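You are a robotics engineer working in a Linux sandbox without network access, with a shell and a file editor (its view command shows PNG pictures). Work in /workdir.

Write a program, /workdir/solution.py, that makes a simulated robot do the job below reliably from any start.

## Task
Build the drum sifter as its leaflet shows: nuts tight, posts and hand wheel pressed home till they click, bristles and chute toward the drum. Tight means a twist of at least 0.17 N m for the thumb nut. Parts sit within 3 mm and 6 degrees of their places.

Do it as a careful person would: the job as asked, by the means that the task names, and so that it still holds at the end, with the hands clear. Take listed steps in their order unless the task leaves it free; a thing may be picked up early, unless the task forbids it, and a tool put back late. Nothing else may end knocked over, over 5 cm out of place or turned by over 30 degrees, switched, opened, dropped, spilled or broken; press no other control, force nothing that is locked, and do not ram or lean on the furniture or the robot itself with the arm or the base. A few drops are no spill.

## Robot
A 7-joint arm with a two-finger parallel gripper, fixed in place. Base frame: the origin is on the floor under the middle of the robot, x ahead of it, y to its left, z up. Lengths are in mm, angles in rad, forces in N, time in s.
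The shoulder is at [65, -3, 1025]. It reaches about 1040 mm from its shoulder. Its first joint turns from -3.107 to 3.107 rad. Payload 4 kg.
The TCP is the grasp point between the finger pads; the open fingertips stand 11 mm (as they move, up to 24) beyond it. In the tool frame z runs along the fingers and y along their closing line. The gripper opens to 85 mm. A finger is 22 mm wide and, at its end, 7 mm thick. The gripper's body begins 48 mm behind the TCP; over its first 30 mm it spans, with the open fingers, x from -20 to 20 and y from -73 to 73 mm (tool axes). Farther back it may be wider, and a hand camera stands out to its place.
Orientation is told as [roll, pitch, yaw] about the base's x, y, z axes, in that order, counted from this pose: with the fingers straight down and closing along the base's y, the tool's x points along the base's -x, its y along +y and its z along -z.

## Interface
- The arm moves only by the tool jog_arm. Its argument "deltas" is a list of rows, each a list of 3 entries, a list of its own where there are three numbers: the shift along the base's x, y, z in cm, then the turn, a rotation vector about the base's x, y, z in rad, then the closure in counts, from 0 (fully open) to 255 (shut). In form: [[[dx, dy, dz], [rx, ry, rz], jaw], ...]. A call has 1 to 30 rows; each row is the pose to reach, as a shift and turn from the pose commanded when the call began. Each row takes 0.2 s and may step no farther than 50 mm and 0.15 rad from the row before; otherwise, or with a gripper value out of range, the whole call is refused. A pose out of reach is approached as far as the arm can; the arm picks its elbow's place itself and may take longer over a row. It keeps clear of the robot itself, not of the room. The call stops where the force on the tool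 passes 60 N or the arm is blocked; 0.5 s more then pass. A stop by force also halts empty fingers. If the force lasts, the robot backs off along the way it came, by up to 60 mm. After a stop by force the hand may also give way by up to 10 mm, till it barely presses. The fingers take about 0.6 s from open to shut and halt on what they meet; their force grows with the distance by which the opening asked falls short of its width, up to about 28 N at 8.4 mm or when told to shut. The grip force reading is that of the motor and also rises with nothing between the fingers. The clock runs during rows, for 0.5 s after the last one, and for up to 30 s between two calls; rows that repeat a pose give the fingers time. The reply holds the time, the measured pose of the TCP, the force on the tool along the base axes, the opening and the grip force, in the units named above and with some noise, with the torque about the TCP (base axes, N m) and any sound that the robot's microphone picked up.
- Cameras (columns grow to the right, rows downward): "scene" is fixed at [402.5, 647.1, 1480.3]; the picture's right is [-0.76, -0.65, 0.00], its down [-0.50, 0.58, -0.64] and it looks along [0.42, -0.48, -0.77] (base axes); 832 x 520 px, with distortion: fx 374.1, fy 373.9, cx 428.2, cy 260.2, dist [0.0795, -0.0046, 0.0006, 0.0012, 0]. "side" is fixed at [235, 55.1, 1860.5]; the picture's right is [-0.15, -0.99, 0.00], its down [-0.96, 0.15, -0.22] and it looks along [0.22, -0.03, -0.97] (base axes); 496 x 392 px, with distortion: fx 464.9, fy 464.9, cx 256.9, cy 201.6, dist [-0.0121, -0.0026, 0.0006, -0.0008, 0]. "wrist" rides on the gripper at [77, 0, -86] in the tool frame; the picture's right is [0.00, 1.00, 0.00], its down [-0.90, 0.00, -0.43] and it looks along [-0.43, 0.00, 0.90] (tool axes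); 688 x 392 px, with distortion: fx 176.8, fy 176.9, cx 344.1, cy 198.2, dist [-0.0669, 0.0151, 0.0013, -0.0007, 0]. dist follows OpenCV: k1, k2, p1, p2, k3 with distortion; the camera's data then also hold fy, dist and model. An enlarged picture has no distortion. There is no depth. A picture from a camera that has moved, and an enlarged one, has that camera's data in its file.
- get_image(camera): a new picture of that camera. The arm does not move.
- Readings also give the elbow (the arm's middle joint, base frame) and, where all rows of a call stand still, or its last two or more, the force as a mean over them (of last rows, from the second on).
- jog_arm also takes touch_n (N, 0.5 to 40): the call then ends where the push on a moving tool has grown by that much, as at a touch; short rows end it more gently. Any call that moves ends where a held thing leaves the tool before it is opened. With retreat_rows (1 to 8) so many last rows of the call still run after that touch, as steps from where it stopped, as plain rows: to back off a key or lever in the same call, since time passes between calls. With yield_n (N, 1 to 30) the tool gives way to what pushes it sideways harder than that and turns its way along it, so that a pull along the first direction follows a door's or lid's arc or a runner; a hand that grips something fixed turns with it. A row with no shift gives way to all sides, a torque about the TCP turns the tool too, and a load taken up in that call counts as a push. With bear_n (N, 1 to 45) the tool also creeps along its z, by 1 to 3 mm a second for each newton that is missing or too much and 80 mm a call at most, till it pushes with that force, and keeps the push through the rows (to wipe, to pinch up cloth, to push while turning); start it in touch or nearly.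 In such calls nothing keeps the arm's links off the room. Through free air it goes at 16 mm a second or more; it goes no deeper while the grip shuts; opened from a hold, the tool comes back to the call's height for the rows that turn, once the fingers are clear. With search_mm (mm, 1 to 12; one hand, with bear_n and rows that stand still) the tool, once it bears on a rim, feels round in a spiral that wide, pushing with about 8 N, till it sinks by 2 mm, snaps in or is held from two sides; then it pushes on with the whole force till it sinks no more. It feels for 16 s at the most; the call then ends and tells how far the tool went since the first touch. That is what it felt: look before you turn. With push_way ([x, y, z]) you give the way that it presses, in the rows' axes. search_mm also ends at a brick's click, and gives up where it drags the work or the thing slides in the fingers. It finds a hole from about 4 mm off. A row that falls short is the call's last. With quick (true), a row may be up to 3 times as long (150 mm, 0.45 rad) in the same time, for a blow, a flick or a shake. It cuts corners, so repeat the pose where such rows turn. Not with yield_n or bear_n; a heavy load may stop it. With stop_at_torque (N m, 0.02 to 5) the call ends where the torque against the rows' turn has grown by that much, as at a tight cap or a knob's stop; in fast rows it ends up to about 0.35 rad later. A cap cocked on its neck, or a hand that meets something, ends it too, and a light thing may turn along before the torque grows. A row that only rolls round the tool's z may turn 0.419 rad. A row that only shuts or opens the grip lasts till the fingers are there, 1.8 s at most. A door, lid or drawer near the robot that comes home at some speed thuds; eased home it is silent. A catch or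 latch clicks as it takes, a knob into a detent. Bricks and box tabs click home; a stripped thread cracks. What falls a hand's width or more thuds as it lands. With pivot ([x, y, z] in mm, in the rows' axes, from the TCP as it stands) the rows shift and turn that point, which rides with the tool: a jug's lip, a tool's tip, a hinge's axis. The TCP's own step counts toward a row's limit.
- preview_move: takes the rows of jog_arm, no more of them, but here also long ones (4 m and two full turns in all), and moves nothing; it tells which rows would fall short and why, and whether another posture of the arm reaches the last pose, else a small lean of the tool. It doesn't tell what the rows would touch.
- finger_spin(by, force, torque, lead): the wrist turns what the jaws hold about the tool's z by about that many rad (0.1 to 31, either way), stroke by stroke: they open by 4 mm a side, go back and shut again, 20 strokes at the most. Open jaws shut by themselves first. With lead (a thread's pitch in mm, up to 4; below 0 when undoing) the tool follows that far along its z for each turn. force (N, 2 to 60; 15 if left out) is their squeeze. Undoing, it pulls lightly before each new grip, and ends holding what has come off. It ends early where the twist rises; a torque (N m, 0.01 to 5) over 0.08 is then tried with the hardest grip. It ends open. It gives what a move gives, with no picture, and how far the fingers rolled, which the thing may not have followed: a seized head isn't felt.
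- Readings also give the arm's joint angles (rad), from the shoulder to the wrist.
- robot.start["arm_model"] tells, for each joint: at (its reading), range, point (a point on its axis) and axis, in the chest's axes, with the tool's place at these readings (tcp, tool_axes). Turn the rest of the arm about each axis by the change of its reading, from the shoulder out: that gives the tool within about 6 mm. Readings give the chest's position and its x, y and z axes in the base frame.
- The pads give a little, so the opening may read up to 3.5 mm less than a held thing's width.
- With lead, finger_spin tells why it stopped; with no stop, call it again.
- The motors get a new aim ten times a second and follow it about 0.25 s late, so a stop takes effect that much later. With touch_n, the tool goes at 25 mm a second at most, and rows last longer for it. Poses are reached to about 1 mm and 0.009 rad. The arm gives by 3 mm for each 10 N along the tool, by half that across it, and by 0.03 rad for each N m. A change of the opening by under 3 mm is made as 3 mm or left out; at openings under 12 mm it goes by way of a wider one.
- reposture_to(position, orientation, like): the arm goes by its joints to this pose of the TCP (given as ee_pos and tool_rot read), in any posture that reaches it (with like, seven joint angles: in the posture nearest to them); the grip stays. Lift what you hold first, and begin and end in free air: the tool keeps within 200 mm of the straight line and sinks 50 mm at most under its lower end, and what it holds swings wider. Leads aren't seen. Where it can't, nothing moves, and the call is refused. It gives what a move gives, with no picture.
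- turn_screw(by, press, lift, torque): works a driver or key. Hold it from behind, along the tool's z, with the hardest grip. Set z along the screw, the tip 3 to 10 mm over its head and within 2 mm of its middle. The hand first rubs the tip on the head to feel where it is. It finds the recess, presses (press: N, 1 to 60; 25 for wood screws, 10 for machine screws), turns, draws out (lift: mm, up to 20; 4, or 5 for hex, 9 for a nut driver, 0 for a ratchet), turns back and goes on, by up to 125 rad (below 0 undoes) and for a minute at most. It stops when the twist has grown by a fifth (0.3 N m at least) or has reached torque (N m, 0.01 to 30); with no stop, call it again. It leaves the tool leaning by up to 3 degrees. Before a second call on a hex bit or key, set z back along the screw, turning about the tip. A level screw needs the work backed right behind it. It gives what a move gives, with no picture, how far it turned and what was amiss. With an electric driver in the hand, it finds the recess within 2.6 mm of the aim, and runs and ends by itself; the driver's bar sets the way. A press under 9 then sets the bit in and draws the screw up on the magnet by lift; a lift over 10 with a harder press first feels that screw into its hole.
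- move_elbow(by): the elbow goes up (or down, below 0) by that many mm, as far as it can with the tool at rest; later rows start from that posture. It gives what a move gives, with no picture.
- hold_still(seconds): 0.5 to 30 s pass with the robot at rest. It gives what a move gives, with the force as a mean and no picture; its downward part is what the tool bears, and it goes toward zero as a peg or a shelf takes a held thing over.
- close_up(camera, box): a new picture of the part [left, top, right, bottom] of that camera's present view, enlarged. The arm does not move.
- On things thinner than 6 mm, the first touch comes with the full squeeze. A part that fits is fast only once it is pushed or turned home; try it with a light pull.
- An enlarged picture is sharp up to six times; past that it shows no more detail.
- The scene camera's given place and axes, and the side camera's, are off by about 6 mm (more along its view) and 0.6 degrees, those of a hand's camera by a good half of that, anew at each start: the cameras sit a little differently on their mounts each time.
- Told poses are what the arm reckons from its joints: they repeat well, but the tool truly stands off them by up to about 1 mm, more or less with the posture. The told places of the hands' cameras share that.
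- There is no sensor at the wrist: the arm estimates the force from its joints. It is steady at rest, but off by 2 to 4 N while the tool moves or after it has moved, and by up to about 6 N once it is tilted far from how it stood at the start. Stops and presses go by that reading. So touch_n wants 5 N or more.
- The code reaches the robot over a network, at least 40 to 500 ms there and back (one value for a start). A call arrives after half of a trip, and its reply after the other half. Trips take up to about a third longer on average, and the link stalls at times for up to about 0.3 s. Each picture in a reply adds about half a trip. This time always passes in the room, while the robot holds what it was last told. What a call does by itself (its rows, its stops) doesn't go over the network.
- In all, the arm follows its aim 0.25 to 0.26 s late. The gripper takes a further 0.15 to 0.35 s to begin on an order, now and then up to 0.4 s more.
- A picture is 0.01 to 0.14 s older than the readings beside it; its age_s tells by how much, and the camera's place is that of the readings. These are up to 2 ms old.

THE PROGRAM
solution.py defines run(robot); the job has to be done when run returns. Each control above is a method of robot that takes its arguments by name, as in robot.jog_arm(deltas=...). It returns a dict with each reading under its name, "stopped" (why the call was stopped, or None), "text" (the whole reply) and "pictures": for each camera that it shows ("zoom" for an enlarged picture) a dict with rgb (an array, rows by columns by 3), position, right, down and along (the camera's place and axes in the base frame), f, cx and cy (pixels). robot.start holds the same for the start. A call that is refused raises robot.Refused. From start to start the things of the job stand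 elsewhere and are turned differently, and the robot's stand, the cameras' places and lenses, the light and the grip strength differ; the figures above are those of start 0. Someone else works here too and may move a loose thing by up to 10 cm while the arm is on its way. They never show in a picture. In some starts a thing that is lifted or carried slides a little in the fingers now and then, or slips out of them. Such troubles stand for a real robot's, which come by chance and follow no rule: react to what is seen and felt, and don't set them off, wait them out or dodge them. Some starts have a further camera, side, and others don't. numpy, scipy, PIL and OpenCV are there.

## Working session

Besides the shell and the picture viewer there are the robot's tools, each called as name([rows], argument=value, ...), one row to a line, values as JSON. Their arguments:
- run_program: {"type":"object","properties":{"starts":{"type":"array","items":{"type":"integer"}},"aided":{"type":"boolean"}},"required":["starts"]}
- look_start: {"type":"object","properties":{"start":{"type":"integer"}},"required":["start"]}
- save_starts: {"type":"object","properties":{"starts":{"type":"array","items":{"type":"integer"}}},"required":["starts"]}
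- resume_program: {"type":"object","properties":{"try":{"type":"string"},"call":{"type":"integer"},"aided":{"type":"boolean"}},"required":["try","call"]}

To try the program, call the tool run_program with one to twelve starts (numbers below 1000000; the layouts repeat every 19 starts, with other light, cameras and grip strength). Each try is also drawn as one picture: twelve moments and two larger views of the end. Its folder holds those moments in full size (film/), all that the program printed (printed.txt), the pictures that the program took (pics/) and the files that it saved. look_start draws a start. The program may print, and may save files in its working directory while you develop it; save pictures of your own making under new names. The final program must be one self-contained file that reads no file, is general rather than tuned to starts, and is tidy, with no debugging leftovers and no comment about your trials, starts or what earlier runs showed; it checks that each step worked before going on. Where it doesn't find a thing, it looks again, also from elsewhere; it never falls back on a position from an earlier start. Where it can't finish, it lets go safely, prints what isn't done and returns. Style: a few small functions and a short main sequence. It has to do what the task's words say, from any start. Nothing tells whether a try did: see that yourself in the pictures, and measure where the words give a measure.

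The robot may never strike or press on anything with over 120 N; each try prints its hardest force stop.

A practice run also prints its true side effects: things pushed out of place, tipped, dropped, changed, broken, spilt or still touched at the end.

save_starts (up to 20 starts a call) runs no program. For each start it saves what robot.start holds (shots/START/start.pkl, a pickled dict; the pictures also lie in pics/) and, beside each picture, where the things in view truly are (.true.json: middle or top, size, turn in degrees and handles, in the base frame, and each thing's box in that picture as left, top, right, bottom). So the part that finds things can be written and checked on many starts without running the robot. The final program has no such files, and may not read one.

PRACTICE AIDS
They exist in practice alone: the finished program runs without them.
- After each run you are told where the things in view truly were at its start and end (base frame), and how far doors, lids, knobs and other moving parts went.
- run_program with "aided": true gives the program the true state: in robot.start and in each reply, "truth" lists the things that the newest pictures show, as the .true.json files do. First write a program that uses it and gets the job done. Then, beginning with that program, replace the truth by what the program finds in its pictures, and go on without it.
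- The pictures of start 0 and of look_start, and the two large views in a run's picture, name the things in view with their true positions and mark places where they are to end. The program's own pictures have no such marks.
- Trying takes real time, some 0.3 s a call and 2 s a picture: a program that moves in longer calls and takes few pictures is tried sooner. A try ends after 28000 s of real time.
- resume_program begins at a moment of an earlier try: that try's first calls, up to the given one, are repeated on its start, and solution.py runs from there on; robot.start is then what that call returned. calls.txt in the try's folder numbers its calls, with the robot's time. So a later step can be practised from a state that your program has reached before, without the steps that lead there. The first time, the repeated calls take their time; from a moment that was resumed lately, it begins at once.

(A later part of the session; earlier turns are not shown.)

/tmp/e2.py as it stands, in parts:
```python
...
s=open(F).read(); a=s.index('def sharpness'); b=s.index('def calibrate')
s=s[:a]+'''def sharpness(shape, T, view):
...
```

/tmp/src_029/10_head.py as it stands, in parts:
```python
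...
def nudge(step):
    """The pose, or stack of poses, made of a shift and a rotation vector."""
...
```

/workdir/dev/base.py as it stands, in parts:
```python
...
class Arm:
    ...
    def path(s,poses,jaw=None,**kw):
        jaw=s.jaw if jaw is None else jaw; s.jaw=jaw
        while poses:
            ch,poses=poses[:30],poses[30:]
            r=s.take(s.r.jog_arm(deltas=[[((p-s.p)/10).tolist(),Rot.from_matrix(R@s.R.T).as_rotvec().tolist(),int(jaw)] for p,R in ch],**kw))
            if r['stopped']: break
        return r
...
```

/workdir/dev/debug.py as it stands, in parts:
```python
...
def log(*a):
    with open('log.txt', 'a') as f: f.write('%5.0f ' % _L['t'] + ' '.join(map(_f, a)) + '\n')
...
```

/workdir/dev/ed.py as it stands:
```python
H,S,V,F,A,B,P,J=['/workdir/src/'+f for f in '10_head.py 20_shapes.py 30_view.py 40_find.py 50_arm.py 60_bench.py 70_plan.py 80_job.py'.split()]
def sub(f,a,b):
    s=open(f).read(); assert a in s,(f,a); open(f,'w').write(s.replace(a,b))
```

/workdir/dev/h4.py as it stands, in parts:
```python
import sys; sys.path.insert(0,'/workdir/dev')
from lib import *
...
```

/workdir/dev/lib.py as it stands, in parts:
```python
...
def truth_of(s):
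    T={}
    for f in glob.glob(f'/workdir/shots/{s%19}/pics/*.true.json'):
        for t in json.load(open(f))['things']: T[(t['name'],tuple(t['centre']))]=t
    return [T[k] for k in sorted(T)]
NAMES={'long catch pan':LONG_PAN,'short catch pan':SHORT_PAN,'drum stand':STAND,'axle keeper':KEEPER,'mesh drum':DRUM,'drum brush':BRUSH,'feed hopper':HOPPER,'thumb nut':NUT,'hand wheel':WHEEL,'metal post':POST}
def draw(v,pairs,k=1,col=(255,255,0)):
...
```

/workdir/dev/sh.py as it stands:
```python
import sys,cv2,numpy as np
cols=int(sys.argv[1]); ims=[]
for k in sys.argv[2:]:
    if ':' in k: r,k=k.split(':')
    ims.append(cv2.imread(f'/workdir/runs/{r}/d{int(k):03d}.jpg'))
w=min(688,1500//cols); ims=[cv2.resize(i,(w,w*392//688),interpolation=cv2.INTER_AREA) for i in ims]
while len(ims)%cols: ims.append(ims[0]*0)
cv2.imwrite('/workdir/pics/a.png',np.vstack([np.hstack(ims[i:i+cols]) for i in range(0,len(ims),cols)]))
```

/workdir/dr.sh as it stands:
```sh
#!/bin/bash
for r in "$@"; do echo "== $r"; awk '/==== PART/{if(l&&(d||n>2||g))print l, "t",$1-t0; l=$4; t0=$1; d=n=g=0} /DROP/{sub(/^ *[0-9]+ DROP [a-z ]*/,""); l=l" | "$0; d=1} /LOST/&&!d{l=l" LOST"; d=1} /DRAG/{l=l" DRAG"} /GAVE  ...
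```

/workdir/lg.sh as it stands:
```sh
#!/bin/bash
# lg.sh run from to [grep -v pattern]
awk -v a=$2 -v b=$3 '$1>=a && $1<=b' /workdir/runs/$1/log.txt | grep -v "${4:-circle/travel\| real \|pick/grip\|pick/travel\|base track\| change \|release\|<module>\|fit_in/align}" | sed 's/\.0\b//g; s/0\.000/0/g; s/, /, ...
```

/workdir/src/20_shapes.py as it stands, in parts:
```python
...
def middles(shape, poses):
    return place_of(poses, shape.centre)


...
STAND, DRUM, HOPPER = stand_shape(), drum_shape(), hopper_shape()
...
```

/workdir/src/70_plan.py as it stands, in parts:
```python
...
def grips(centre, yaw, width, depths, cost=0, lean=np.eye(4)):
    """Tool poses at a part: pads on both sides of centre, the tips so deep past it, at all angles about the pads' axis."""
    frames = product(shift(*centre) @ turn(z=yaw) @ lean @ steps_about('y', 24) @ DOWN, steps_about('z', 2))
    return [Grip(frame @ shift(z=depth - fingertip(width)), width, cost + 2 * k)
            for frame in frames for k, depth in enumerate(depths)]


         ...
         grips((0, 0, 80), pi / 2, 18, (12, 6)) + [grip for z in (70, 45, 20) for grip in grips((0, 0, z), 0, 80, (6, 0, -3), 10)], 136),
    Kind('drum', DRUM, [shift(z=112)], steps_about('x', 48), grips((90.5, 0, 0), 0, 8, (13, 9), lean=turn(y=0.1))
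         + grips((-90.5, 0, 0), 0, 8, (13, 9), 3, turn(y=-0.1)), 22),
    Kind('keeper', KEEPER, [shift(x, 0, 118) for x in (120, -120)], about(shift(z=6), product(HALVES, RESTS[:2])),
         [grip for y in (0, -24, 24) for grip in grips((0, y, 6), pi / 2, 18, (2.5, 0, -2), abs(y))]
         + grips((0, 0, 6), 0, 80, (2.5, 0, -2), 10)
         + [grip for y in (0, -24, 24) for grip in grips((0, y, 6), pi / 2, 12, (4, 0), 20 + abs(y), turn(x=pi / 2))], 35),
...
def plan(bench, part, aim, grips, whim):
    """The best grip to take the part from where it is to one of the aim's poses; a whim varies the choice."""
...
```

```bash
cd /workdir; python3 - <<'P'
import glob,re,collections
ok=collections.Counter(); bad=collections.defaultdict(list)
for f in sorted(glob.glob('runs/02[2-9]*/log.txt')+glob.glob('runs/03*/log.txt')):
    L=open(f).read().split('\n'); cur=''
    for i,l in enumerate(L):
        if 'PART' in l: cur=l.split('PART ')[1].split(' <')[0]
        if ' plan ' in l: plan=re.search(r'plan (\S+).*w (\d+) gc (\S+) lean (\[.*?\])',l).groups()
        if 'pick/grip' in l and 'handle/pick' in L[i-1]:
            w=float(re.search(r' w (\S+)',l)[1]); key=(cur,plan[1],plan[2])
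            if 'release/grip' in L[i+1] or 'release/grip' in L[i+2] and 'handle' not in L[i+1]: bad[key].append('%s:%s@%s'%(f[5:-8].replace('_start','/'),w,l.split()[0]))
            else: ok[key]+=1
for k in sorted(set(ok)|set(bad)): print(k,ok[k],bad[k][:6])
P
```

```text
('brush', '18', '0') 18 []
('brush', '18', '4') 7 []
('brush', '44', '2') 2 ['022/21:17.9@1669', '022/21:17.9@1688', '022/37:18.0@1961']
('brush', '44', '4') 1 ['022/21:17.9@1650', '022/37:18.0@1988']
('drum', '8', '0') 32 ['023/42:15.1@445', '025/41:15.1@381', '027/103:15.1@792', '027/103:15.7@869', '029/67:15.2@440', '030/64:15.6@425']
('drum', '8', '3') 7 []
('hopper', '56', '0') 23 []
('hopper', '58', '12') 3 []
('hopper', '58', '14') 1 []
('keeper', '18', '0') 1 []
('keeper', '18', '2') 4 []
('keeper', '18', '28') 1 ['030/68:0.0@824', '030/68:0.0@872']
('keeper', '18', '4') 69 ['026/108:0.0@906', '026/108:0.0@1018', '029/62:0.0@484', '029/62:0.0@504', '030/68:0.0@480', '030/68:0.0@502']
('keeper', '80', '10') 5 []
('keeper', '80', '12') 3 []
('keeper', '80', '14') 12 []
('long pan', '3', '0') 53 ['028/113:0.0@166']
('nut', '23', '0') 119 ['025/110:0.0@1325', '026/102:0.0@1116']
('nut', '23', '2') 22 ['025/41:0.0@816', '030/69:0.0@1426', '030/69:0.0@1645']
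('nut', '23', '4') 33 ['025/41:0.0@855', '030/69:0.0@1463', '030/69:0.0@1523', '030/69:0.0@1589']
('post', '14', '0') 156 []
('post', '14', '10') 8 []
('post', '14', '12') 12 []
('post', '14', '14') 2 []
('post', '14', '2') 10 []
('post', '14', '34') 1 []
('post', '14', '4') 7 []
('post', '14', '53') 1 []
('post', '14', '55') 4 []
('short pan', '3', '0') 45 ['023/42:0.0@211']
('stand', '18', '0') 93 []
('stand', '18', '2') 1 []
('stand', '80', '10') 4 []
('stand', '80', '12') 8 []
('stand', '80', '14') 2 ['026/101:49.3@341']
('wheel', '48', '0') 26 []
('wheel', '48', '2') 4 []
('wheel', '48', '4') 1 []
```

```bash
cd /workdir/dev; cat > /tmp/dr.py <<'E'
import sys; sys.path.insert(0,'/workdir/dev')
from lib import *
import re
rows=[]
for f in sorted(glob.glob('/workdir/runs/02[2-9]*/log.txt')+glob.glob('/workdir/runs/03*/log.txt')):
    s=int(f.split('start')[1].split('/')[0]); t=[t for t in truth_of(s) if t['name']=='mesh drum'][0]
    L=open(f).read().split('\n'); cur=''
    for i,l in enumerate(L):
        if 'PART' in l: cur=l.split('PART ')[1].split(' <')[0]
        if cur!='drum': continue
        if 'hover' in l: T=nudge([float(x) for x in re.search('<(.*)>',l)[1].replace('|','').split()])
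        if 'pick/grip' in l and 'handle/pick' in L[i-1]:
            w=float(re.search(r' w (\S+)',l)[1]); p=np.array(eval(re.search(r'\[.*?\]',L[i-1])[0]))
            e=(middles(DRUM,T)-t['centre'])@T[:3,0]; x=(p-t['centre'])@T[:3,0]+12
            rows.append((round(x,1),round(e,1),w,s)); break
for r in sorted(rows): print(r,end=' ')
E
python3 /tmp/dr.py | sed 's/np.float64//g; s/[()]//g'
```

```text
89.5, -1.2, 7.7, 110 90.0, -1.3, 7.6, 52 90.5, -1.0, 7.7, 71 90.5, -0.7, 7.4, 39 90.7, -0.5, 7.4, 39 90.8, -0.7, 7.8, 62 90.9, -0.6, 7.6, 68 90.9, -0.1, 7.6, 102 91.6, -0.3, 7.5, 27 91.7, 0.1, 7.6, 49 91.9, -0.3, 7.7, 23 92.0, 0.1, 7.6, 107 92.0, 0.5, 7.6, 37 92.4, 0.4, 7.7, 61 92.4, 0.6, 7.6, 40 92.9, 1.0, 7.6, 105 92.9, 1.2, 7.4, 108 92.9, 1.6, 7.6, 43 93.0, 0.6, 7.8, 69 93.0, 1.5, 7.5, 21 93.2, 1.0, 7.8, 58 93.2, 1.3, 7.6, 114 93.2, 1.6, 7.6, 63 93.3, 0.7, 7.6, 40 93.4, 1.2, 8.0, 57 93.4, 1.7, 7.6, 111 93.6, 2.3, 15.6, 64 93.7, 1.5, 7.6, 66 93.7, 2.0, 15.2, 67 94.0, 2.1, 7.5, 60 94.1, 2.2, 15.1, 42 94.5, 2.8, 15.1, 41 95.0, 2.9, 15.1, 103 
```

```bash
cd /workdir; python3 - <<'E'
import sys; sys.path.insert(0,'/workdir/dev')
from ed import *
sub(P,"""[grip for y in (0, -24, 24) for grip in grips((0, y, 6), pi / 2, 18, (2.5, 0, -2), abs(y))]
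""","""[grip for y in (0, -24, 24) for depth, cost in ((2.5, 0), (0, 0), (-1.5, 25))
          for grip in grips((0, y, 6), pi / 2, 18, (depth,), cost + abs(y))]
""")
sub(P,"grips((90.5, 0, 0), 0, 8","grips((89.6, 0, 0), 0, 8")
E
./sm.sh 030_start69 030_start61; ./dr.sh 030_start69 | tail -32 | cut -c1-200
```

```text
== 030_start69  2270 real 2472 cpu 270 MB 778 | Not done: the nut and all after it. Not done: the post and all after it. robot s 2270 real 2472 
 | 129 long: @ s1 [1.6 -0.5 0.01] | 209 short: @ s1 [0.3 -0.6 0.00] | 266 stand: @ LOST @ s1 [0.4 -0.4 0.00] | 367 stand: @ LOST [1.1 0.1 0.01] | 413 drum: @ LOST @ H2/3 s2 [1.8 0.3 0.00] | 500 keeper: @ s1 [0.4 0.2 0.01] | 554 keeper: @ s-0 [0.3 -0.1 0.00] | 608 nut: @ LOST @ s7 r18 r16 r5! | 859 nut: @ p81 PARK s3 @ s6 r16 r16 r7! | 1132 nut: @ trk s7 r18 r16 r5! | 1352 nut: @ p91 LOST @ p4110 p277 @ p4110 p276 @ p4110 p288 picktouch@1493 @ p4110 p290 @ p4110 p289 picktouch@1555 @ p4110 p293 @ p4110 p286 picktouch@1616 @ p4110 p295 | 1648 wheel: @ p28 H7/5 g31 pres H4/2 s18 snap feel s-0 | 1737 post: low0.27 wide0.83 @ s1 snap | 1812 post: @ thud LOST @ p98 p114 picktouch@1880 @ p108 p122 s3 snap | 1933 post: @ s2 snap | 1991 post: @ LOST low0.26 wide0.30 low0.34 low0.28 post0.16 low0.21 post0.12 low0.24
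== 030_start61  2572 real 3089 cpu 479 MB 835 | Not done: the wheel and all after it. Not done: the post and all after it. robot s 2572 real 3089 
 | 116 long: @ H4/2 s3 feel s3 feel s2 [1.7 0.6 0.03] | 232 short: @ s2 [1.4 1.1 0.01] | 282 stand: @ LOST @ s1 [0.7 0.1 0.01] | 373 stand: @ s-1 [0.4 0.1 0.00] | 435 drum: @ s3 feel s2 [0.3 0.5 0.01] | 496 keeper: @ s2 [0.7 -0.1 0.00] | 546 keeper: @ p98 PARK s4 @ LOST @ p33 s1 [1.1 0.2 0.00] | 664 nut: @ LOST @ LOST @ H12/8 H11/8 pres s6 r18 r16 r5! | 955 nut: @ s6 r14 r16 r8! | 1180 nut: @ p80 PARK s3 @ trk s6 r16 r16 r6! | 1430 nut: @ p3040 p86 g78 PARK s3 @ s7 r16 r16 r7! | 1700 wheel: @ thud LOST low0.13 wide0.52 @ p26 hov0.30 s11 feel s10 feel s10 pres s11 feel s11 feel s11 pres s11 feel s11 feel s11 pres PARK s-2 low0.26 wide0.52 low0.31 wheel0.00 low0.18 wheel0.18 low0.18 | 2169 post: @ LOST @ p1020 p1140 p1420 p1210 p2040 p1330 p2040 p2090 p2090 p2090 p2090 p1120 p2090 p2090 p1340 p2090 p2090 p2040 p1130 p2090 p2090 p2090 p1370 p1370 p1170 p1370 p1540 p1620 p2090 @ p1020 p1140 p1420 p1210 p2040 p1320 p2030 p2090 p2090 p2090 p2090 p1120 p2090 p2090 p1340 p2090 p2090 p2030 p1130 p2090 p2090 p2090 p1380 p1370 p1170 p1370 p1530 p1610 p2090 @ p1020 p1140 p1420 p1210 p2040 p1330 p2040 p2090 p2090 p2090 p2090 p1120 p2090 p2090 p1340 p2090 p2090 p2040 p1120 p2090 p2090 p2090 p1380 p1370 p1170 p1360 p1540 p1620 p2090 @ p1020 p1150 p1420 p1340 p2050 p1330 p2040 p2090 p2090 p2090 p2090 p1120 p2090 p2090 p1340 p2090 p2090 p2040 p1130 p2090 p2090 p2090 p1370 p1370 p1390 p1370 p1540 p1630 p2090 | 2348 post: @ LOST @ trk s17 feel s16 feel s2 snap | 2478 post: @ s2 snap | 2526 post: @ s2 snap
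== 030_start69
stand p0 | 17/29 at [-30.1, -124.4] h 78 p1 t 101
stand p1 | 14/16 at [-120.0, -0.0] h 169 t 46
drum p4 | 1/19 at [278.6, -183.8] h 99.7 p6 t 87
nut p10 | 7/21 at [-362.2, -56.1] h 54 p12 t 251
nut p81 p18 p4 t 273
nut p90 p21 | 10/26 at [-282.4, -36.7] h 77.9 p4110 p277 p4110 p276 p4110 p288 p4110 p290 p4110 p289 p4110 p293 p4110 p286 p4110 p295 GAVEUP t 296
post p2 | 21/27 at [-86.5, -100.6] h 78 p98 p114 p108 p122 t 121
post p2 | 12/15 at [60.0, 68.0] h 63.5 GAVEUP
```

```bash
cd /workdir; ./lg.sh 030_start69 1352 1500 | cut -c1-170 | grep -v "_dropping/travel"; ./lg.sh 030_start61 1700 1900 | grep -v "_dropping/travel"| cut -c1-170
```

```text
 1352 ==== PART nut <120 27 130 | 0 0 0>
 1354   . straighten/raise_elbow [497.4,24,948.1] F [0.7,-0.6,-0.8] w 29.4 q [0.4,-0.2,1.1,-1] out of reach,approached as far as the arm can: row 1
 1364 found nut 53.8 [0.64,0.68] <723.5 430.4 739.1 | 0 0 -2.727> moved [-1,0,0.9] pics [94,95]
 1364 offset nut 439 -130 0
 1364 plan 90.7 skew 1 w 23 gc 2 lean [0,0] q [[0,1.6,-1.7,0],[-0,1,-0.2,1.6]]
 1364 plan 21.5 skew 0 w 23 gc 2 lean [15,15] q [[-0.2,1.3,-2.3,0.3],[-0,0.8,-0.1,1.8]]
 1372 found nut hover [0.74] <723.4 429.5 739.3 | 0 0 -0.088> moved [-0.1,-0.9,0.1] pics [96]
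 1376   . handle/pick [711.1,430.7,794.5] F [2,1.4,1.3] w 35.6 q [-0.2,0.4,1.3,2.3] 
 1378   . handle/pick [718,429.7,769.7] F [1.5,0.5,1.2] w 35.6 q [-0.2,0.4,1.3,2.3] 
 1381   . handle [718.4,430.4,805.6] F [1.5,0.2,-0.8] w 22.3 q [-0.2,0.4,1.3,2.4] 
 1381 goal 4.44
 1381 path 22 h [54,58,58,78,78,74,51,52,53,50,50] xy [[-282,196],[-273,-78],[-82,-176]]
 1381 DROP nut 10/26 at [-282.4,-36.7] h 77.9
 1385   . travel/cut [488,429.8,848.1] F [2.5,0.7,0.2] w 45.3 q [-0.1,0.2,1.2,1.2] 
 1386   . cut/grip [488.1,429.8,848] F [2.5,0.7,0.1] w 0 q [-0.1,0.2,1.2,1.2] 
 1386 LOST nut <488.6 429.6 740 | 0.092 0.139 -1.029>
 1398 found nut 53.8 [0.54,0.01] <493.6 464.1 763.3 | -0.565 -3.090 -0> moved [4.5,35.6,8.3] pics [97,98]
 1407 found nut 53.8 [0.65,0.7] <493.7 464.1 763.9 | -0.477 -3.105 -0> moved [0.1,-0,0.6] pics [99,100]
 1407 offset nut 442 -120 3.14
 1407 plan 4.11e+03 skew 0 w 23 gc 0 lean [180,0] q [[-3.1,2.3,1,0],[-0,1,1.6,1.6]]
 1407 plan 277 skew 0 w 23 gc 2 lean [60,30] q [[-0.9,1.8,2.1,0.3],[-0.1,1.2,-0.2,1.6]]
 1419 found nut hover [0.69] <494.3 464.8 764.6 | -1.318 -2.852 -0> moved [0.5,0.8,0.7] pics [101]
 1422   . handle/pick [463.1,481.3,777.5] F [2.2,-0.2,0.1] w 34.7 q [0.7,0.2,1.8,-2] 
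 1424   . handle/pick [480.8,474.9,770.4] F [-0.7,-0.2,6.5] w 35.3 q [0.7,0.2,1.8,-2] 
 1434   . straighten/raise_elbow [463.1,492.6,800.7] F [3.2,-0.2,0] w 34.7 q [-0.6,1.5,2,-2] out of reach,approached as far as the arm can: row 1
 1440   . straighten/raise_elbow [412,550.1,834.1] F [-0.7,-0.1,1] w 34.7 q [0,0.2,1.4,-2] out of reach,approached as far as the arm can: row 1
 1443 found nut 53.8 [0.62,0.03] <507.8 445 763.5 | 0.286 -3.129 -0> moved [13.5,-19.9,-1.1] pics [102,103]
 1443 offset nut 421 -121 3.14
 1443 plan 4.11e+03 skew 0 w 23 gc 0 lean [180,0] q [[-3.1,2.3,1.8,0],[-0,1,1.6,1.6]]
 1443 plan 276 skew 0 w 23 gc 4 lean [60,30] q [[0.9,1.5,-2.3,0.8],[-0,1.2,-0.1,1.5]]
 1455 found nut hover [0.69] <506.3 444.1 763.6 | -1.338 -2.842 0> moved [-1.4,-0.9,0.1] pics [104]
 1459   . handle/pick [534.1,411.2,777.5] F [-0.1,0.3,0.6] w 34.7 q [-1.3,0.3,1.4,1.8] 
 1461   . handle/pick [522.2,427.2,770.1] F [1.5,-3,7.3] w 35.3 q [-1.2,0.3,1.3,1.8] 
 1470   . straighten/raise_elbow [535.7,408.2,800.5] F [0.1,0.7,2.6] w 34.7 q [-0.2,-0.8,1.5,2.2] out of reach,approached as far as the arm can: row 1
 1479 found nut 53.8 [0.68,0.03] <497.2 465.5 763 | -2.330 2.108 0> moved [-9.2,21.4,-0.5] pics [105,106]
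 1479 offset nut 443 -121 3.14
 1479 plan 4.11e+03 skew 0 w 23 gc 0 lean [180,0] q [[-3.1,2.3,-0.7,0],[-0,1,-0.2,1.6]]
 1479 plan 288 skew 0 w 23 gc 4 lean [60,30] q [[1,1.4,-2.3,0.9],[-0.1,1.2,-0.2,1.6]]
 1487 found nut hover [0.67] <497.2 465.1 763.2 | -2.794 1.436 0> moved [-0,-0.4,0.2] pics [107]
 1491   . handle/pick [521.2,430.9,777.5] F [-0.7,1.5,0.3] w 34.7 q [-0.2,-0.8,1.4,2.2] 
 1493   . handle/pick [509.5,449.1,769.9] F [-0.3,0.6,3.2] w 34.7 q [-0.2,-0.9,1.4,2.2] stopped in row 5 TOUCH
 1700 ==== PART wheel <141 0 112 | 0 1.571 0>
 1707 found wheel 66.2 [0.53,0.52] <819.3 -161.8 738.5 | 0 0 -1.758> moved [0,-0.1,-0.5] pics [121,122]
 1707 offset wheel 266 153 1.57
 1707 plan 22.4 skew 0 w 48 gc 0 lean [30,60] q [[0.4,0.5,-0.7,1.1],[0.9,1.5,0.7,1.3]]
 1714 found wheel hover [0.66] <819.3 -161.7 739.9 | 0 0 -3.065> moved [0,0.1,1.4] pics [123]
 1717   . handle/pick [800,-163.3,788.8] F [-2.8,1.5,-2] w 60.5 q [-0.2,-0.1,0.4,0.5] 
 1718   . handle/pick [813.2,-161.6,767.4] F [-3.3,2.3,-1.7] w 60.5 q [-0.2,-0.1,0.4,0.5] 
 1722   . handle [812.5,-161.7,801.9] F [-4.2,0.6,-2.1] w 46.7 q [-0.2,-0.1,0.5,0.5] 
 1722 goal 10.9
 1722 path 26 h [63,111,110,127,123,91,65,51,50,63,64,73,103] xy [[306,247],[361,-23],[184,0]]
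 1722 DROP wheel 9/30 at [420.5,79.3] h 123
 1726   . travel/cut [647.2,-277.8,892.2] F [-2.7,-0.1,-0.7] w 70.1 q [-0.3,-0.2,0.8,0.5] heard: thud
 1727   . cut/grip [647.3,-277.8,892] F [-2.8,0,-0.6] w 0 q [-0.3,-0.2,0.8,0.5] 
 1727 LOST wheel <650 -272.1 740.7 | 0.215 -0.338 2.984>
 1738 found wheel 66.2 [0.13,0.01] <609.5 -233.4 790.9 | 1.570 0.063 0.063> moved [-41.1,29.2,38.2] pics [124,125]
 1751 found wheel 260 [0.52,0.03] <590.3 -202.3 741.6 | 0 -0 -0.900> moved [-61.3,72.7,1.4] pics [126,127,128]
 1760 found wheel 66.2 [0.4,0.43] <590.6 -201.9 742 | 0 0 -0.939> moved [0.3,0.5,0.4] pics [129,130]
 1760 offset wheel 97.6 195 1.57
 1760 plan 25.5 skew 0 w 48 gc 0 lean [30,60] q [[-1.4,0.4,2.1,1.9],[0.9,1.5,0.7,1.3]]
 1767 found wheel hover [0.3] <590.3 -202.4 742.8 | 0 -0 2.208> moved [-0.3,-0.5,0.7] pics [131]
 1770   . handle/pick [579.3,-186.7,791.3] F [-3.1,3,-2] w 60 q [0.5,0.4,0.1,-1.2] 
 1771   . handle/pick [586.2,-197.1,770.5] F [-4.4,2.8,-1.1] w 60 q [0.4,0.4,0.1,-1.2] 
 1775   . handle [585.9,-197.4,805.3] F [-1.9,1.3,-1.7] w 48 q [0.4,0.4,0.2,-1.2] 
 1775 goal 10.4
 1776   . straighten/raise_elbow [586.1,-197.6,805.6] F [-1.9,3.4,-1.8] w 48 q [0.3,0.8,0.2,-1.5] out of reach,approached as far as the arm can: row 1
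 1776 path 20 h [50,51,50,50,51,50,50,50,73,102] xy [[349,18],[276,-108],[185,0]]
 1783 hold 0 0.29/0.27 <1.4 0.2 0 | -0.001 -0.003 0> pic 133
 1785 hold 18 0.20/0.25 <0.9 0.2 1.8 | -0.001 -0.007 0.001> pic 135
 1790   . lay/advance [575.6,-37.4,860.1] F [-3.3,-2.6,-3.8] w 47.2 q [-0.4,-0.5,1.4,-0.9] stopped in row 15 TOUCH
 1790 short 10.6
 1807   . lay/feel [574.1,-37,859.7] F [-2.5,-8.8,-3.8] w 47.2 q [-0.4,-0.5,1.4,-0.9] went: [-1.4,0.2,-0.1]
 1809   . lay/advance [574.3,-37.1,860] F [-0.5,-2.7,-1.6] w 47.2 q [-0.4,-0.5,1.4,-0.9] stopped in row 4 TOUCH
 1809 short 10.3
 1826   . lay/feel [574.9,-37.1,859.6] F [-2.1,-11,-2.5] w 47.2 q [-0.4,-0.6,1.4,-0.9] went: [0.7,0.1,-0.8]
 1828   . lay/advance [574.8,-37.1,860.1] F [-3.6,-1.5,-1.7] w 47.2 q [-0.4,-0.6,1.4,-0.9] stopped in row 5 TOUCH
 1828 short 10.3
 1829   . handle/fit_in [574.6,-57.1,859.8] F [-0.3,-1.2,-2.6] w 47.2 q [-0.4,-0.5,1.5,-0.9] 
 1829 goal 8.4
 1829 path 23 h [88,74,64,50,69,99,100,101,51,50,51,51] xy [[184,-1],[161,-161],[-60,-172]]
 1836 hold 0 0.28/0.25 <-0.7 0.5 -0.3 | -0.001 0 0> pic 136
 1838   . fit_in/present [397.4,210.8,788.2] F [-3.1,2.5,-1.8] w 47.2 q [0.1,0.8,0.7,-2.5] 
 1838 goal 10.3
 1838 path 24 h [50,50,50,51,101,101,99,86,53,50,72,103] xy [[-60,-172],[178,-174],[184,0]]
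 1845 hold 0 0.28/0.26 <1.3 -0.1 -0.1 | 0 -0.001 -0> pic 138
 1847 hold 0 0.26/0.25 <-0.2 -0.1 0.1 | 0.002 -0.002 -0> pic 140
 1852   . lay/advance [575.9,-37,860] F [-1.5,-2,-2.2] w 47.2 q [-0.3,-0.6,1.4,-0.8] stopped in row 15 TOUCH
 1852 short 10.8
 1870   . lay/feel [573.8,-36.8,860.2] F [-0.1,-9,-3.8] w 47.2 q [-0.3,-0.6,1.4,-0.8] went: [-1.6,0.2,0.3]
 1871   . lay/advance [573.9,-37,859.9] F [-0.6,-4.9,-2.5] w 47.2 q [-0.3,-0.6,1.4,-0.8] stopped in row 4 TOUCH
 1871 short 10.8
 1888   . lay/feel [575,-36.8,860.3] F [-0.9,-10.4,-2.6] w 47.2 q [-0.3,-0.6,1.4,-0.8] went: [1,0.1,0.1]
 1890   . lay/advance [575.1,-36.8,860.6] F [-2.4,-3.2,-1.1] w 47.2 q [-0.3,-0.6,1.4,-0.8] stopped in row 5 TOUCH
 1890 short 10.6
 1891   . handle/fit_in [575.1,-57.2,859.6] F [-3.2,-2.4,-3.1] w 47.2 q [-0.3,-0.6,1.5,-0.8] 
 1891 goal 8.35
 1891 path 24 h [88,74,54,86,100,100,93,91,54,53,51,51] xy [[184,-1],[78,-177],[-60,-172]]
 1898 hold 0 0.28/0.26 <-0.7 0 0.4 | -0 0 -0.001> pic 141
 1900   . fit_in/present [401,213.1,789.1] F [-1.9,3.3,-2.2] w 47.2 q [0.2,0.4,0.9,-2.5] 
 1900 goal 10.1
 1900 path 27 h [50,50,50,61,89,95,66,51,51,50,50,62,74,103] xy [[-60,-172],[248,-105],[184,0]]
```

```bash
cd /workdir; python3 dev/sh.py 3 030_start69:99 100 101 030_start61:129 130 131 133 136 123
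```

```text
(no output)
```

View /workdir/pics/a.png

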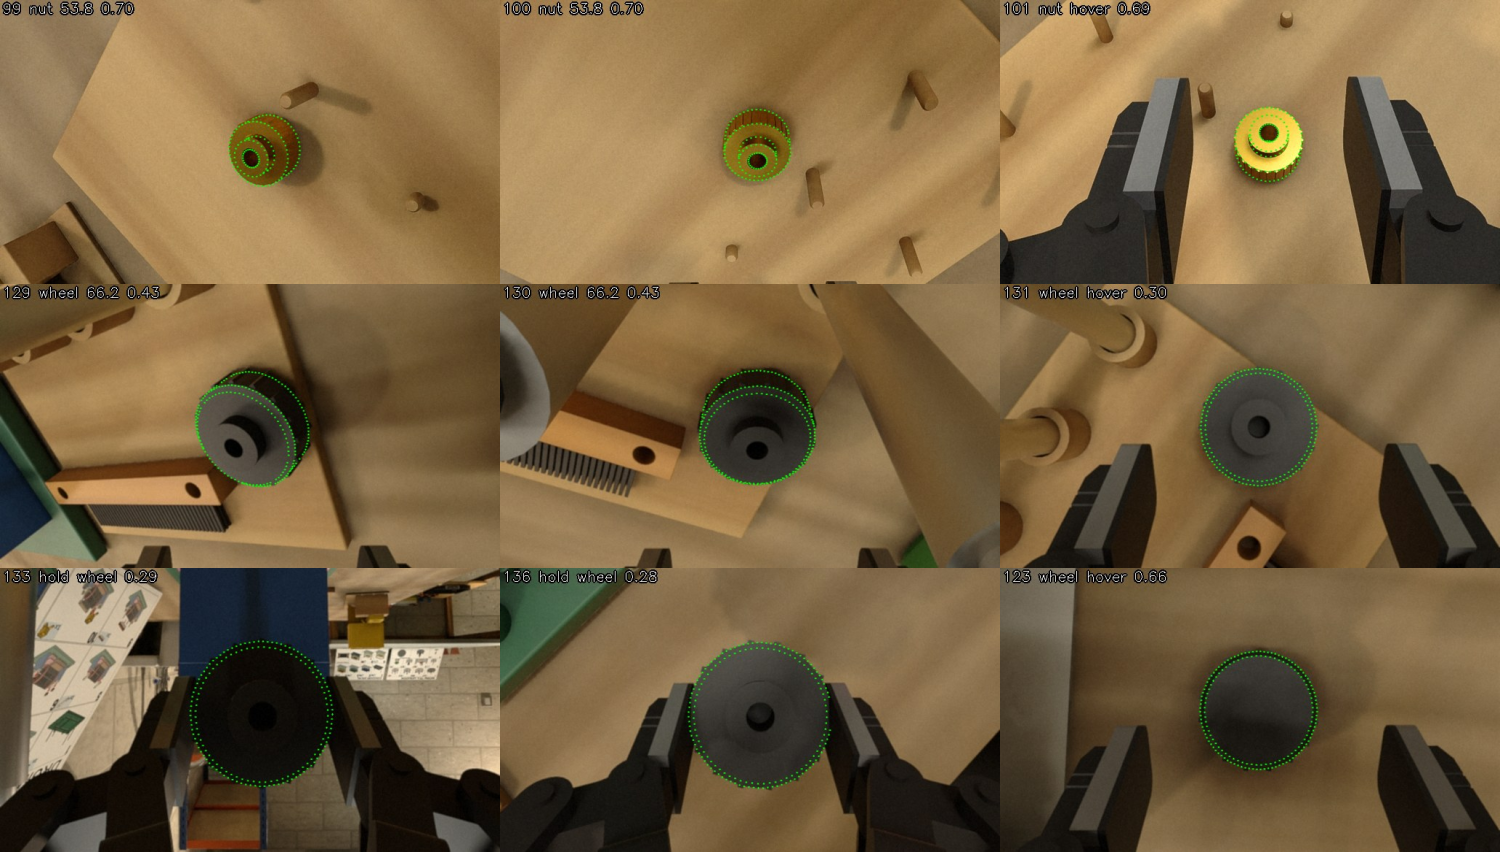

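```bash
cd /workdir; cat src/30_view.py src/40_find.py; free -m; grep -h " real " runs/030_start68/log.txt | head -3
```

```text
# ---------------------------------------------------------------- pictures

COLOURS = {  # by redness, yellowness and lightness, each counted from the table's wood
    'teal': lambda r, y, v: (r < -0.28) & (abs(y + 0.1) < 0.22),
    'blue': lambda r, y, v: (r < -0.1) & (y < -0.4),
    'pink': lambda r, y, v: (abs(r - 0.28) < 0.28) & (y < -0.13) & (r - y > 0.28),
    'red': lambda r, y, v: (r > 0.42) & (y < 0.3),
    'brown': lambda r, y, v: (abs(r - 0.45 * y - 0.18) < 0.11) & (abs(y - 0.2) < 0.35),
    'yellow': lambda r, y, v: (r > -0.17) & (y - r > 0.3) & (y + 0.25 * v > 0.2),
    'white': lambda r, y, v: (abs(r + 0.2) < 0.16) & (abs(y + 0.23) < 0.14) & (v > 0),
    'black': lambda r, y, v: (abs(r + 0.13) < 0.15) & (abs(y + 0.2) < 0.16) & (v < 0.1),
    'grey': lambda r, y, v: (abs(r + 0.17) < 0.15) & (abs(y + 0.22) < 0.16) & (v > -0.9),
    'wood': lambda r, y, v: (abs(r - 0.4 * y) < 0.07) & (abs(y - 0.11) < 0.2)}


def hues(rgb):
    return np.log(rgb.astype('f4') + 8) @ np.array([[1, -1, 0], [0, 1, -1], [1 / 3] * 3], 'f4').T


def wood_of(pictures):
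    """The commonest light hue."""
    samples = np.concatenate([hues(picture['rgb'][::6, ::6]).reshape(-1, 3) for picture in pictures])
    wood = np.median(samples[samples[:, 2] > np.median(samples[:, 2])], 0)
    for _ in range(3):
        wood = np.median(samples[norm((samples - wood) * [1, 1, 0.2], axis=1) < 0.1], 0)
    return wood


def blurred(image, blur):
    return cv2.GaussianBlur(image.astype('f4'), (0, 0), blur)


def sample(image, uv):
    return cv2.remap(image, uv.astype('f4'), None, cv2.INTER_LINEAR)


def camera_pose(picture):
    axes = np.array([picture['right'], picture['down'], picture['along']]).T
    return nudge([*picture['position'], *Rotation.from_matrix(axes).as_rotvec()])


class View:
    """An enlarged picture of the wrist camera; mount is the error of that camera's told place."""

    def __init__(self, picture, mount, wood, hand=np.zeros((0, 4, 3))):
        self.f, self.middle = float(picture['f']), np.array([picture['cx'], picture['cy']], 'f4')
        self.told = camera_pose(picture)
        self.camera, self.maps = self.told @ mount, {}
        self.screens, self.fingers = apply(inv(self.camera), hand), len(hand)
        self.rgb, self.hue = picture['rgb'], hues(blurred(picture['rgb'], 0.8)) - wood
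        self.log = blurred(np.log(self.rgb + 20.0), 0.6)

    def mask(self, colour):
        return COLOURS[colour](*self.hue.transpose(2, 0, 1))

    @cached_property
    def ridges(self):
        """The thinned edges: their strength times the cosine and sine of twice their direction."""
        dx, dy = (cv2.Sobel(self.log, -1, *order, scale=0.25) for order in ((1, 0), (0, 1)))
        thin = cv2.Canny((dx * 1000).astype('i2'), (dy * 1000).astype('i2'), 40, 60, L2gradient=True) > 0
        tensor = np.dstack([(dx * dx - dy * dy).sum(2), 2 * (dx * dy).sum(2)])
        return tensor * (thin / (norm(tensor, axis=2) + 0.12 ** 2))[..., None].astype('f4')

    def spots(self, shape):
        """The shape's colour, counting less amid a patch that is too large for the shape."""
        mask = self.mask(shape.colour).astype('f4')
        return mask * np.clip(1.6 - 1.6 * cv2.blur(mask, (int(shape.patch * self.f / 170),) * 2), 0.03, 1)

    def clues(self, shape, blur):
        """Blurred maps of the edges, one of the shape's colour and one that is full all over, in thousandths."""
        if (shape, blur) not in self.maps:
            edges, tint = blurred(self.ridges, blur) * blur * 2.5, blurred(self.spots(shape), blur)
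            edges /= np.maximum(norm(edges, axis=2, keepdims=True), 1)
            self.maps[shape, blur] = (1000 * np.dstack([edges, tint, np.ones_like(tint)])).astype('i2')
        return self.maps[shape, blur]

    def pixels(self, points):
        return points[..., :2] * (self.f / np.maximum(points[..., 2:], 1)) + self.middle

    def shows(self, points, radius=0):
        """Whether points, given in the camera's axes, lie within a radius of what the picture shows."""
        half = np.array(self.rgb.shape[1::-1]) / 2
        beyond = (abs(self.pixels(points) - half) - half + 3).max(-1)
        return (beyond * points[..., 2] < radius * self.f) & (points[..., 2] > 20)

    def screen(self, shape, T):
        """Takes note of a thing that may hide others."""
        self.screens = np.concatenate([self.screens, apply(inv(self.camera) @ T, shape.walls)])

    def erase(self, shape, T):
        """Takes a known thing's colours out, so that it isn't taken for another."""
        quads = apply(inv(self.camera) @ T, shape.quads)
        for quad in self.pixels(quads[(quads[..., 2] > 20).all(1) & self.shows(quads, 100).any(1)]).round().astype('i4'):
            cv2.polylines(cv2.fillConvexPoly(self.hue, quad, (0, 0, 0)), [quad], True, (0, 0, 0), 4)

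    def bares(self, shape, poses):
        """At which of the poses the middle of the shape is in the picture, and behind nothing but the hand."""
        points = apply(inv(self.camera), middles(shape, poses))
        bare = self.shows(points, shape.radius * 0.7)
        bare[bare] = ~hidden(points[bare], self.screens[self.fingers:])
        return bare

    def steps(self, uv, normal, reach):
        """Offsets and weights of the steps in colour along short lines across expected edges."""
        along = np.arange(-reach - 2, reach + 3.0)
        grid = (uv[:, None, None] + along[:, None, None] * normal[:, None, None]
                + np.array([[-1.2], [0], [1.2]]) * (normal[:, ::-1] * [1, -1])[:, None, None])
        lines = cv2.remap(self.log, grid.astype('f4').reshape(len(uv), -1, 2), None, cv2.INTER_LINEAR,
                          borderMode=cv2.BORDER_REPLICATE).reshape(len(uv), len(along), 3, 3).mean(2)
        slope = norm(lines[:, 2:] - lines[:, :-2], axis=2)
        a, b, c = slope[:, :-2], slope[:, 1:-1], slope[:, 2:]
        offset = along[2:-2] + np.clip(0.5 * (a - c) / np.minimum(a - 2 * b + c, -1e-6), -0.5, 0.5)
        return offset, np.where((b > a) & (b >= c), b * b / (b * b + 0.12 ** 2), 0)


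def hidden(points, quads):
    """Which points lie behind some quad, seen from the origin."""
    normal = unit(areas(quads))
    level = (normal * quads[:, 0]).sum(1)
    quads, normal, level = (a[level < 0].astype('f4') for a in (quads, normal, level))
    points = points.T.astype('f4')
    covered = normal @ points < level[:, None] - 0.8
    for k in range(4):
        covered &= np.cross(quads[:, k], quads[:, (k + 1) % 4]) @ points <= 0
    return covered.any(0)


def in_sight(shape, view, M, points, facing):
    """Indices of the points that the view shows of the shape at M in its axes, thinned out as they face it less."""
    points = apply(M, points)
    index = np.flatnonzero((facing > np.arange(len(points)) * 0.618 % 1) & view.shows(points))
    return index[~hidden(points[index], np.concatenate([apply(M, shape.quads), view.screens]))]


def outline(shape, view, M):
    """The edge points in sight, their pixels, and the directions across the edges there."""
    rays = unit(inv(M)[:3, 3] - shape.edge)
    a, b = np.einsum('nkj,nj->kn', shape.normals, rays) > 0
    facing = np.where(shape.sharp, a | b, a != b) * 1.2 * norm(np.cross(rays, shape.tangent), axis=1)
    index = in_sight(shape, view, M, shape.edge, facing)
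    points = shape.edge[index]
    uv = view.pixels(apply(M, points))
    return points, uv, unit(view.pixels(apply(M, points + 0.1 * shape.tangent[index])) - uv)[:, ::-1] * [1, -1]


def fit(sightings, place, spread, reaches=(6, 3, 2)):
    """The parameters x at which the edges of (shape, view) pairs, put at place(x), match their pictures."""
    spread = np.array(spread, float) + 1e-6
    x = np.zeros(len(spread))
    for reach in reaches:
        seen = [(k, view, *outline(shape, view, M)) for k, ((shape, view), M) in enumerate(zip(sightings, place(x)))]
        seen = [item for item in seen if len(item[2])]
        if not seen:
            break

        def moved(x):
            M = place(x)
            return np.concatenate([((view.pixels(apply(M[k], points)) - uv) * normal).sum(1)
                                   for k, view, points, uv, normal in seen])
        offset, weight = map(np.concatenate, zip(*[view.steps(uv, n, reach + 1) for _, view, _, uv, n in seen]))
        now = moved(x)
        slopes = np.array([(moved(x + 1e-3 * step) - now) / 1e-3 for step in np.diag(spread)]).T
        for blur in np.geomspace(reach / 2, max(reach / 6, 0.7), 8):
            error = offset - moved(x)[:, None]
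            share = weight * np.exp(-0.5 * (error / blur) ** 2)
            share /= (share.sum(1, keepdims=True) + 0.15) * 8 * blur ** 2
            stiffness = (slopes.T * share.sum(1)) @ slopes + np.eye(len(x))
            x = x + spread * np.linalg.solve(stiffness, slopes.T @ (share * error).sum(1) - x / spread)
    return x


def refine(shape, T, views, spread, frame=None, reaches=(6, 3, 2)):
    """Fits a pose; spread tells how far it may shift and turn in the axes of a frame, by default about its middle."""
    frame = shift(*apply(T, shape.centre)) if frame is None else frame
    eyes, inner = np.reshape([inv(view.camera) @ frame for view in views], (-1, 4, 4)), inv(frame) @ T
    x = fit([(shape, view) for view in views], lambda x: eyes @ (nudge(x) @ inner), spread, reaches)
    return frame @ nudge(x) @ inner


# ---------------------------------------------------------------- finding shapes

RESTS = np.array([turn(), turn(x=pi), turn(x=pi / 2), turn(x=-pi / 2), turn(y=pi / 2), turn(y=-pi / 2)])
FLIPS = product(steps_about('z', 4), RESTS)


def lowest(shape, poses):
    return (poses[..., 2, :3] @ shape.corners.T).min(-1) + poses[..., 2, 3]


def guesses(shape, view, levels):
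    """Poses at rest on one of the levels that put a painted point on a pixel of the shape's colour."""
    uv = RANDOM.permutation(np.argwhere(view.spots(shape) ** 2 > RANDOM.random(view.rgb.shape[:2]))[:, ::-1])[:12000]
    n, eye = len(uv), view.camera[:3, 3]
    angles = RANDOM.normal(size=(n, 3)) * [0.3, 0.3, 0] * (RANDOM.random((n, 1)) < 0.2 * shape.tips)
    T = nudge(np.c_[np.zeros((n, 3)), angles]) @ nudge(np.c_[np.zeros((n, 5)), RANDOM.uniform(-pi, pi, n)])
    T = T @ RESTS[RANDOM.choice(6, n, p=[0.5] + [0.1] * 5) * shape.tips]
    T[:, 2, 3] = RANDOM.choice(levels, n) - lowest(shape, T)
    spots = ((T[:, 2, :3] @ shape.paint_normal.T > shape.least_up) * RANDOM.random((n, len(shape.paint)))).argmax(1)
    points = np.einsum('nij,nj->ni', T[:, :3, :3], shape.paint[spots]) + T[:, :3, 3]
    rays = np.c_[(uv - view.middle) / view.f, np.ones(n)] @ view.camera[:3, :3].T
    points -= eye + rays * ((points[:, 2] - eye[2]) / np.minimum(rays[:, 2], -0.1))[:, None]
    T[:, :2, 3] = -points[:, :2]
    return T[view.bares(shape, T)]


def mean_of(values, shown, chosen):
    return (values * chosen).sum(1) / ((shown * chosen).sum(1) + 2)


def rate(shape, poses, views, blur):
    """How well each of many poses agrees with the pictures: edges along its own, its colour within and not around."""
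    if len(poses) > 1500:
        return np.concatenate([rate(shape, half, views, blur) for half in np.array_split(poses, 2)])
    total, weight = np.zeros((2, len(poses)))
    edge, normals, sharp = shape.edge[shape.few], shape.normals[shape.few], shape.sharp[shape.few]
    points = np.concatenate([edge, edge + shape.tangent[shape.few], edge + 6 * unit(normals.sum(1)), shape.paint])
    points, cuts = np.c_[points, np.ones(len(points))].T.astype('f4'), len(edge) * np.arange(1, 4)
    for view in views:
        near = view.bares(shape, poses)
        if not near.any():
            continue
        M = (inv(view.camera) @ poses[near]).astype('f4')
        eye = -np.einsum('nji,nj->ni', M[:, :3, :3], M[:, :3, 3])
        uv, ahead, around, within = np.split(view.pixels((M[:, :3] @ points).transpose(0, 2, 1)), cuts, 1)
        (cos2, sin2, _, shown), around, within = (
            sample(view.clues(shape, blur), pixels).transpose(2, 0, 1) * np.float32(0.001) for pixels in (uv, around, within))
        a, b, facing = (eye @ n.T > (n * p).sum(1) for n, p in
                        [(normals[:, 0], edge), (normals[:, 1], edge), (shape.paint_normal, shape.paint)])
        dx, dy = (ahead - uv).transpose(2, 0, 1)
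        match = np.maximum((cos2 * (dy * dy - dx * dx) - 2 * sin2 * dx * dy) / (dx * dx + dy * dy + 1e-6), -0.2)
        colour = (mean_of(*within[2:], facing & (poses[near, 2, :3] @ shape.paint_normal.T > shape.least_up))
                  - 0.8 * mean_of(*around[2:], (a != b) & shape.painted[shape.few]))
        total[near] += shown.mean(1) * colour.clip(0) * (mean_of(match, shown, np.where(sharp, a | b, a != b)) + blur / 20)
        weight[near] += shown.mean(1)
    return total / (weight + 1.5)


def distinct(shape, poses, scores, count):
    """The best poses, no two of which look alike."""
    R = poses[:, :3, :3]
    spread = R @ np.cov(shape.edge.T) @ R.transpose(0, 2, 1) / shape.radius
    marks = np.c_[middles(shape, poses), place_of(poses, shape.paint.mean(0)), spread.reshape(-1, 9)]
    order, kept = np.argsort(-scores), []
    while len(order) and len(kept) < count:
        kept.append(order[0])
        order = order[norm(marks[order] - marks[order[0]], axis=1) > shape.radius / 6 + 1]
    return poses[kept]


def climb(shape, poses, views, levels, freedom, frame=np.eye(4)):
    """Shakes the poses, ever less, and keeps what rates better; freedom tells how often along and about a frame's axes."""
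    for size in np.geomspace(1, 0.1, 14) * (3 + shape.radius / 6):
        steps = RANDOM.normal(size=(len(poses), 24, 6)) * size * np.repeat([1, 1.5 / shape.radius], 3)
        steps *= RANDOM.random(steps.shape) < freedom
        steps[:, 0] = 0
        motions, centres = about(shift(*-place_of(frame)) @ frame, nudge(steps)), middles(shape, poses)[:, None]
        motions[..., :3, 3] += centres - (motions[..., :3, :3] @ centres[..., None])[..., 0]
        trials = motions @ poses[:, None]
        low = lowest(shape, trials)
        trials[..., 2, 3] += np.clip(low, min(levels) - 3, max(levels) + 5) - low
        scores = rate(shape, trials.reshape(-1, 4, 4), views, 3 if size > 2.5 else 1.5).reshape(len(poses), -1)
        poses = trials[np.arange(len(poses)), scores.argmax(1)]
    return poses, scores.max(1)


def support(shape, T, views, trust=0.2):
    """From 0 to 1: how far the pictures bear out the edges and, where it isn't taken on trust, the colour."""
    scores, weights = [], []
    for view in views:
        M = inv(view.camera) @ T
        points, uv, normal = outline(shape, view, M)
        facing = 1.5 * (unit(inv(M)[:3, 3] - shape.paint) * shape.paint_normal).sum(1)
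        paint = shape.paint[in_sight(shape, view, M, shape.paint, facing * (shape.paint_normal @ T[2, :3] > shape.least_up))]
        if len(points) > 5:
            tint = sample(view.clues(shape, 1.5), view.pixels(apply(M, paint))[None])[..., 2].mean() if len(paint) else 0
            offset, weight = view.steps(uv, normal, 3)
            match = (weight * np.exp(-0.5 * (offset / (0.5 + 0.4 * view.f / norm(middles(shape, M)))) ** 2)).max(1)
            scores.append(match.mean() * min(trust + tint / 1000, 1))
            weights.append(len(points) / shape.sharp.sum())
    return np.dot(scores, weights) / (sum(weights) + 0.1)


def settle(shape, T, views):
    """The fitted pose and its support; the shape is taken to rest on a face unless the pictures say otherwise."""
    views = [view for view in views if view.shows(middles(shape, inv(view.camera) @ T), shape.radius / 2)]
    free = refine(shape, T, views, [4, 4, 4] + [4 / shape.radius * shape.tips] * 2 + [4 / shape.radius])
    axes = np.concatenate([free[:3, :3].T, -free[:3, :3].T])
    level = about(shift(*middles(shape, free)), swing(axes[axes[:, 2].argmax()], UP)) @ free
    level = refine(shape, level, views, [2, 2, 2, 0, 0, 2 / shape.radius], reaches=(4, 2))
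    found = (level, support(shape, level, views)), (free, support(shape, free, views) * (0.98 - 2.5 / shape.radius))
    return max(found, key=lambda f: f[1])


def find(shape, views, levels, odds):
    """The best pose by support and odds, and its score."""
    poses = np.concatenate([guesses(shape, view, levels) for view in views])
    poses = RANDOM.permutation(poses[odds(poses) > 0])[:15000]
    if not len(poses):
        return None, 0
    freedom = [0.6, 0.6, 0.3, 0.3 * shape.tips, 0.3 * shape.tips, 0.6]
    poses, scores = climb(shape, distinct(shape, poses, rate(shape, poses, views, 3), 40), views, levels, freedom)
    flips = about(shift(*shape.paint.mean(0)), FLIPS if shape.tips else FLIPS[::6])
    poses = product(distinct(shape, poses, scores * odds(poses), 6), flips)
    poses, scores = climb(shape, distinct(shape, poses, rate(shape, poses, views, 3), 24), views, levels, freedom)
    found = [settle(shape, T, views) for T in distinct(shape, poses, scores * odds(poses), 5)]
    for view in views:
        view.maps.clear()
    return max(((T, score * odds(T[None])[0]) for T, score in found), key=lambda f: f[1])


def sharpness(shape, T, view):
    """How much better the edges match than they would a little to either side, as they might in any busy picture."""
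    points, uv, normal = outline(shape, view, inv(view.camera) @ T)
    if not len(points):
        return 0
    offset, weight = view.steps(uv, normal, 10)
    match = [(weight * np.exp(-0.5 * ((offset - k) / 1.2) ** 2)).max(1).sum() for k in (0, -8, -4, 4, 8)]
    return (match[0] - 0.7 * np.mean(match[1:])) / (len(points) + 20)


def find_held(shape, T, view, pads, skew):
    """The pose and match of a thing that was at T between the pads; it may have slid, swung, or stayed askew."""
    freedom, play = np.array([0.7, 0, 0.7, 0, 0.7, 0]), 3 if shape is POST else 1
    steps = RANDOM.normal(size=(4000, 6)) * [16, 0, 10, 0, 0.3, 0] * (RANDOM.random((4000, 6)) < freedom)
    poses = about(pads, nudge(steps)) @ T
    poses, scores = climb(shape, distinct(shape, poses, rate(shape, poses, [view], 6), 16), [view], (0, 9999), freedom, pads)
    slides = [shift(x, 0, z) for x in (-7, -3.5, 0, 3.5, 7) for z in range(0, 22, 3)] + [turn(*-0.8 * skew)]
    swings = product([turn(y=a) for a in np.linspace(-0.6, 0.6, 120) * play], [shift(z=z) for z in range(0, 40, 8)])
    swings = about(pads, swings) @ T
    starts = [*about(pads, np.array(slides)) @ T, *distinct(shape, poses, scores, 4),
              *distinct(shape, swings, rate(shape, swings, [view], 3), 6)]
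    poses = [refine(shape, T, [view], [1.5, 0.7, 1, 0.01, 0.015, 0.01], pads, (8, 4, 2))] + [
        refine(shape, pose, [view], [3, 0.7, 3, 0.02, 0.05, 0.02], pads, (9, 5, 2)) for pose in starts]
    slips = about(inv(pads), poses @ inv(T))
    doubts = (norm(place_of(slips), axis=1) / 60) ** 2 + (norm(rotvec(slips), axis=1) / play) ** 2
    found = [(pose, sharpness(shape, pose, view) * odds) for pose, odds in zip(poses, np.r_[1, 0.91 / (1 + doubts[1:])])]
    log_hold(shape, T, view, pads, found)  # dev
    return max(found, key=lambda f: f[1])


def calibrate(base, views, known):
    """The error of the camera's told place, and the base's pose, that suit the views and the known (shape, view, pose)."""
    eyes, fixed = inv([view.told for view in views]), [inv(view.told) @ T for _, view, T in known]

    def place(x):
        return inv(nudge(x[:6])) @ np.array([*eyes @ base @ nudge([*x[6:9], 0, 0, x[9]]), *fixed])
    x = fit([(BASE, view) for view in views] + [sighting[:2] for sighting in known], place,
            [3] * 3 + [0.006] * 3 + [8] * 3 + [0.02], (20, 14, 9, 6, 3, 2))
    return nudge(x[:6]), base @ nudge([*x[6:9], 0, 0, x[9]])
               total        used        free      shared  buff/cache   available
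Mem:            3984         375        3303          13         556        3608
Swap:              0           0           0
  121 real 448 cpu 114 MB 738
  198 real 505 cpu 121 MB 738
  253 real 555 cpu 127 MB 738
```

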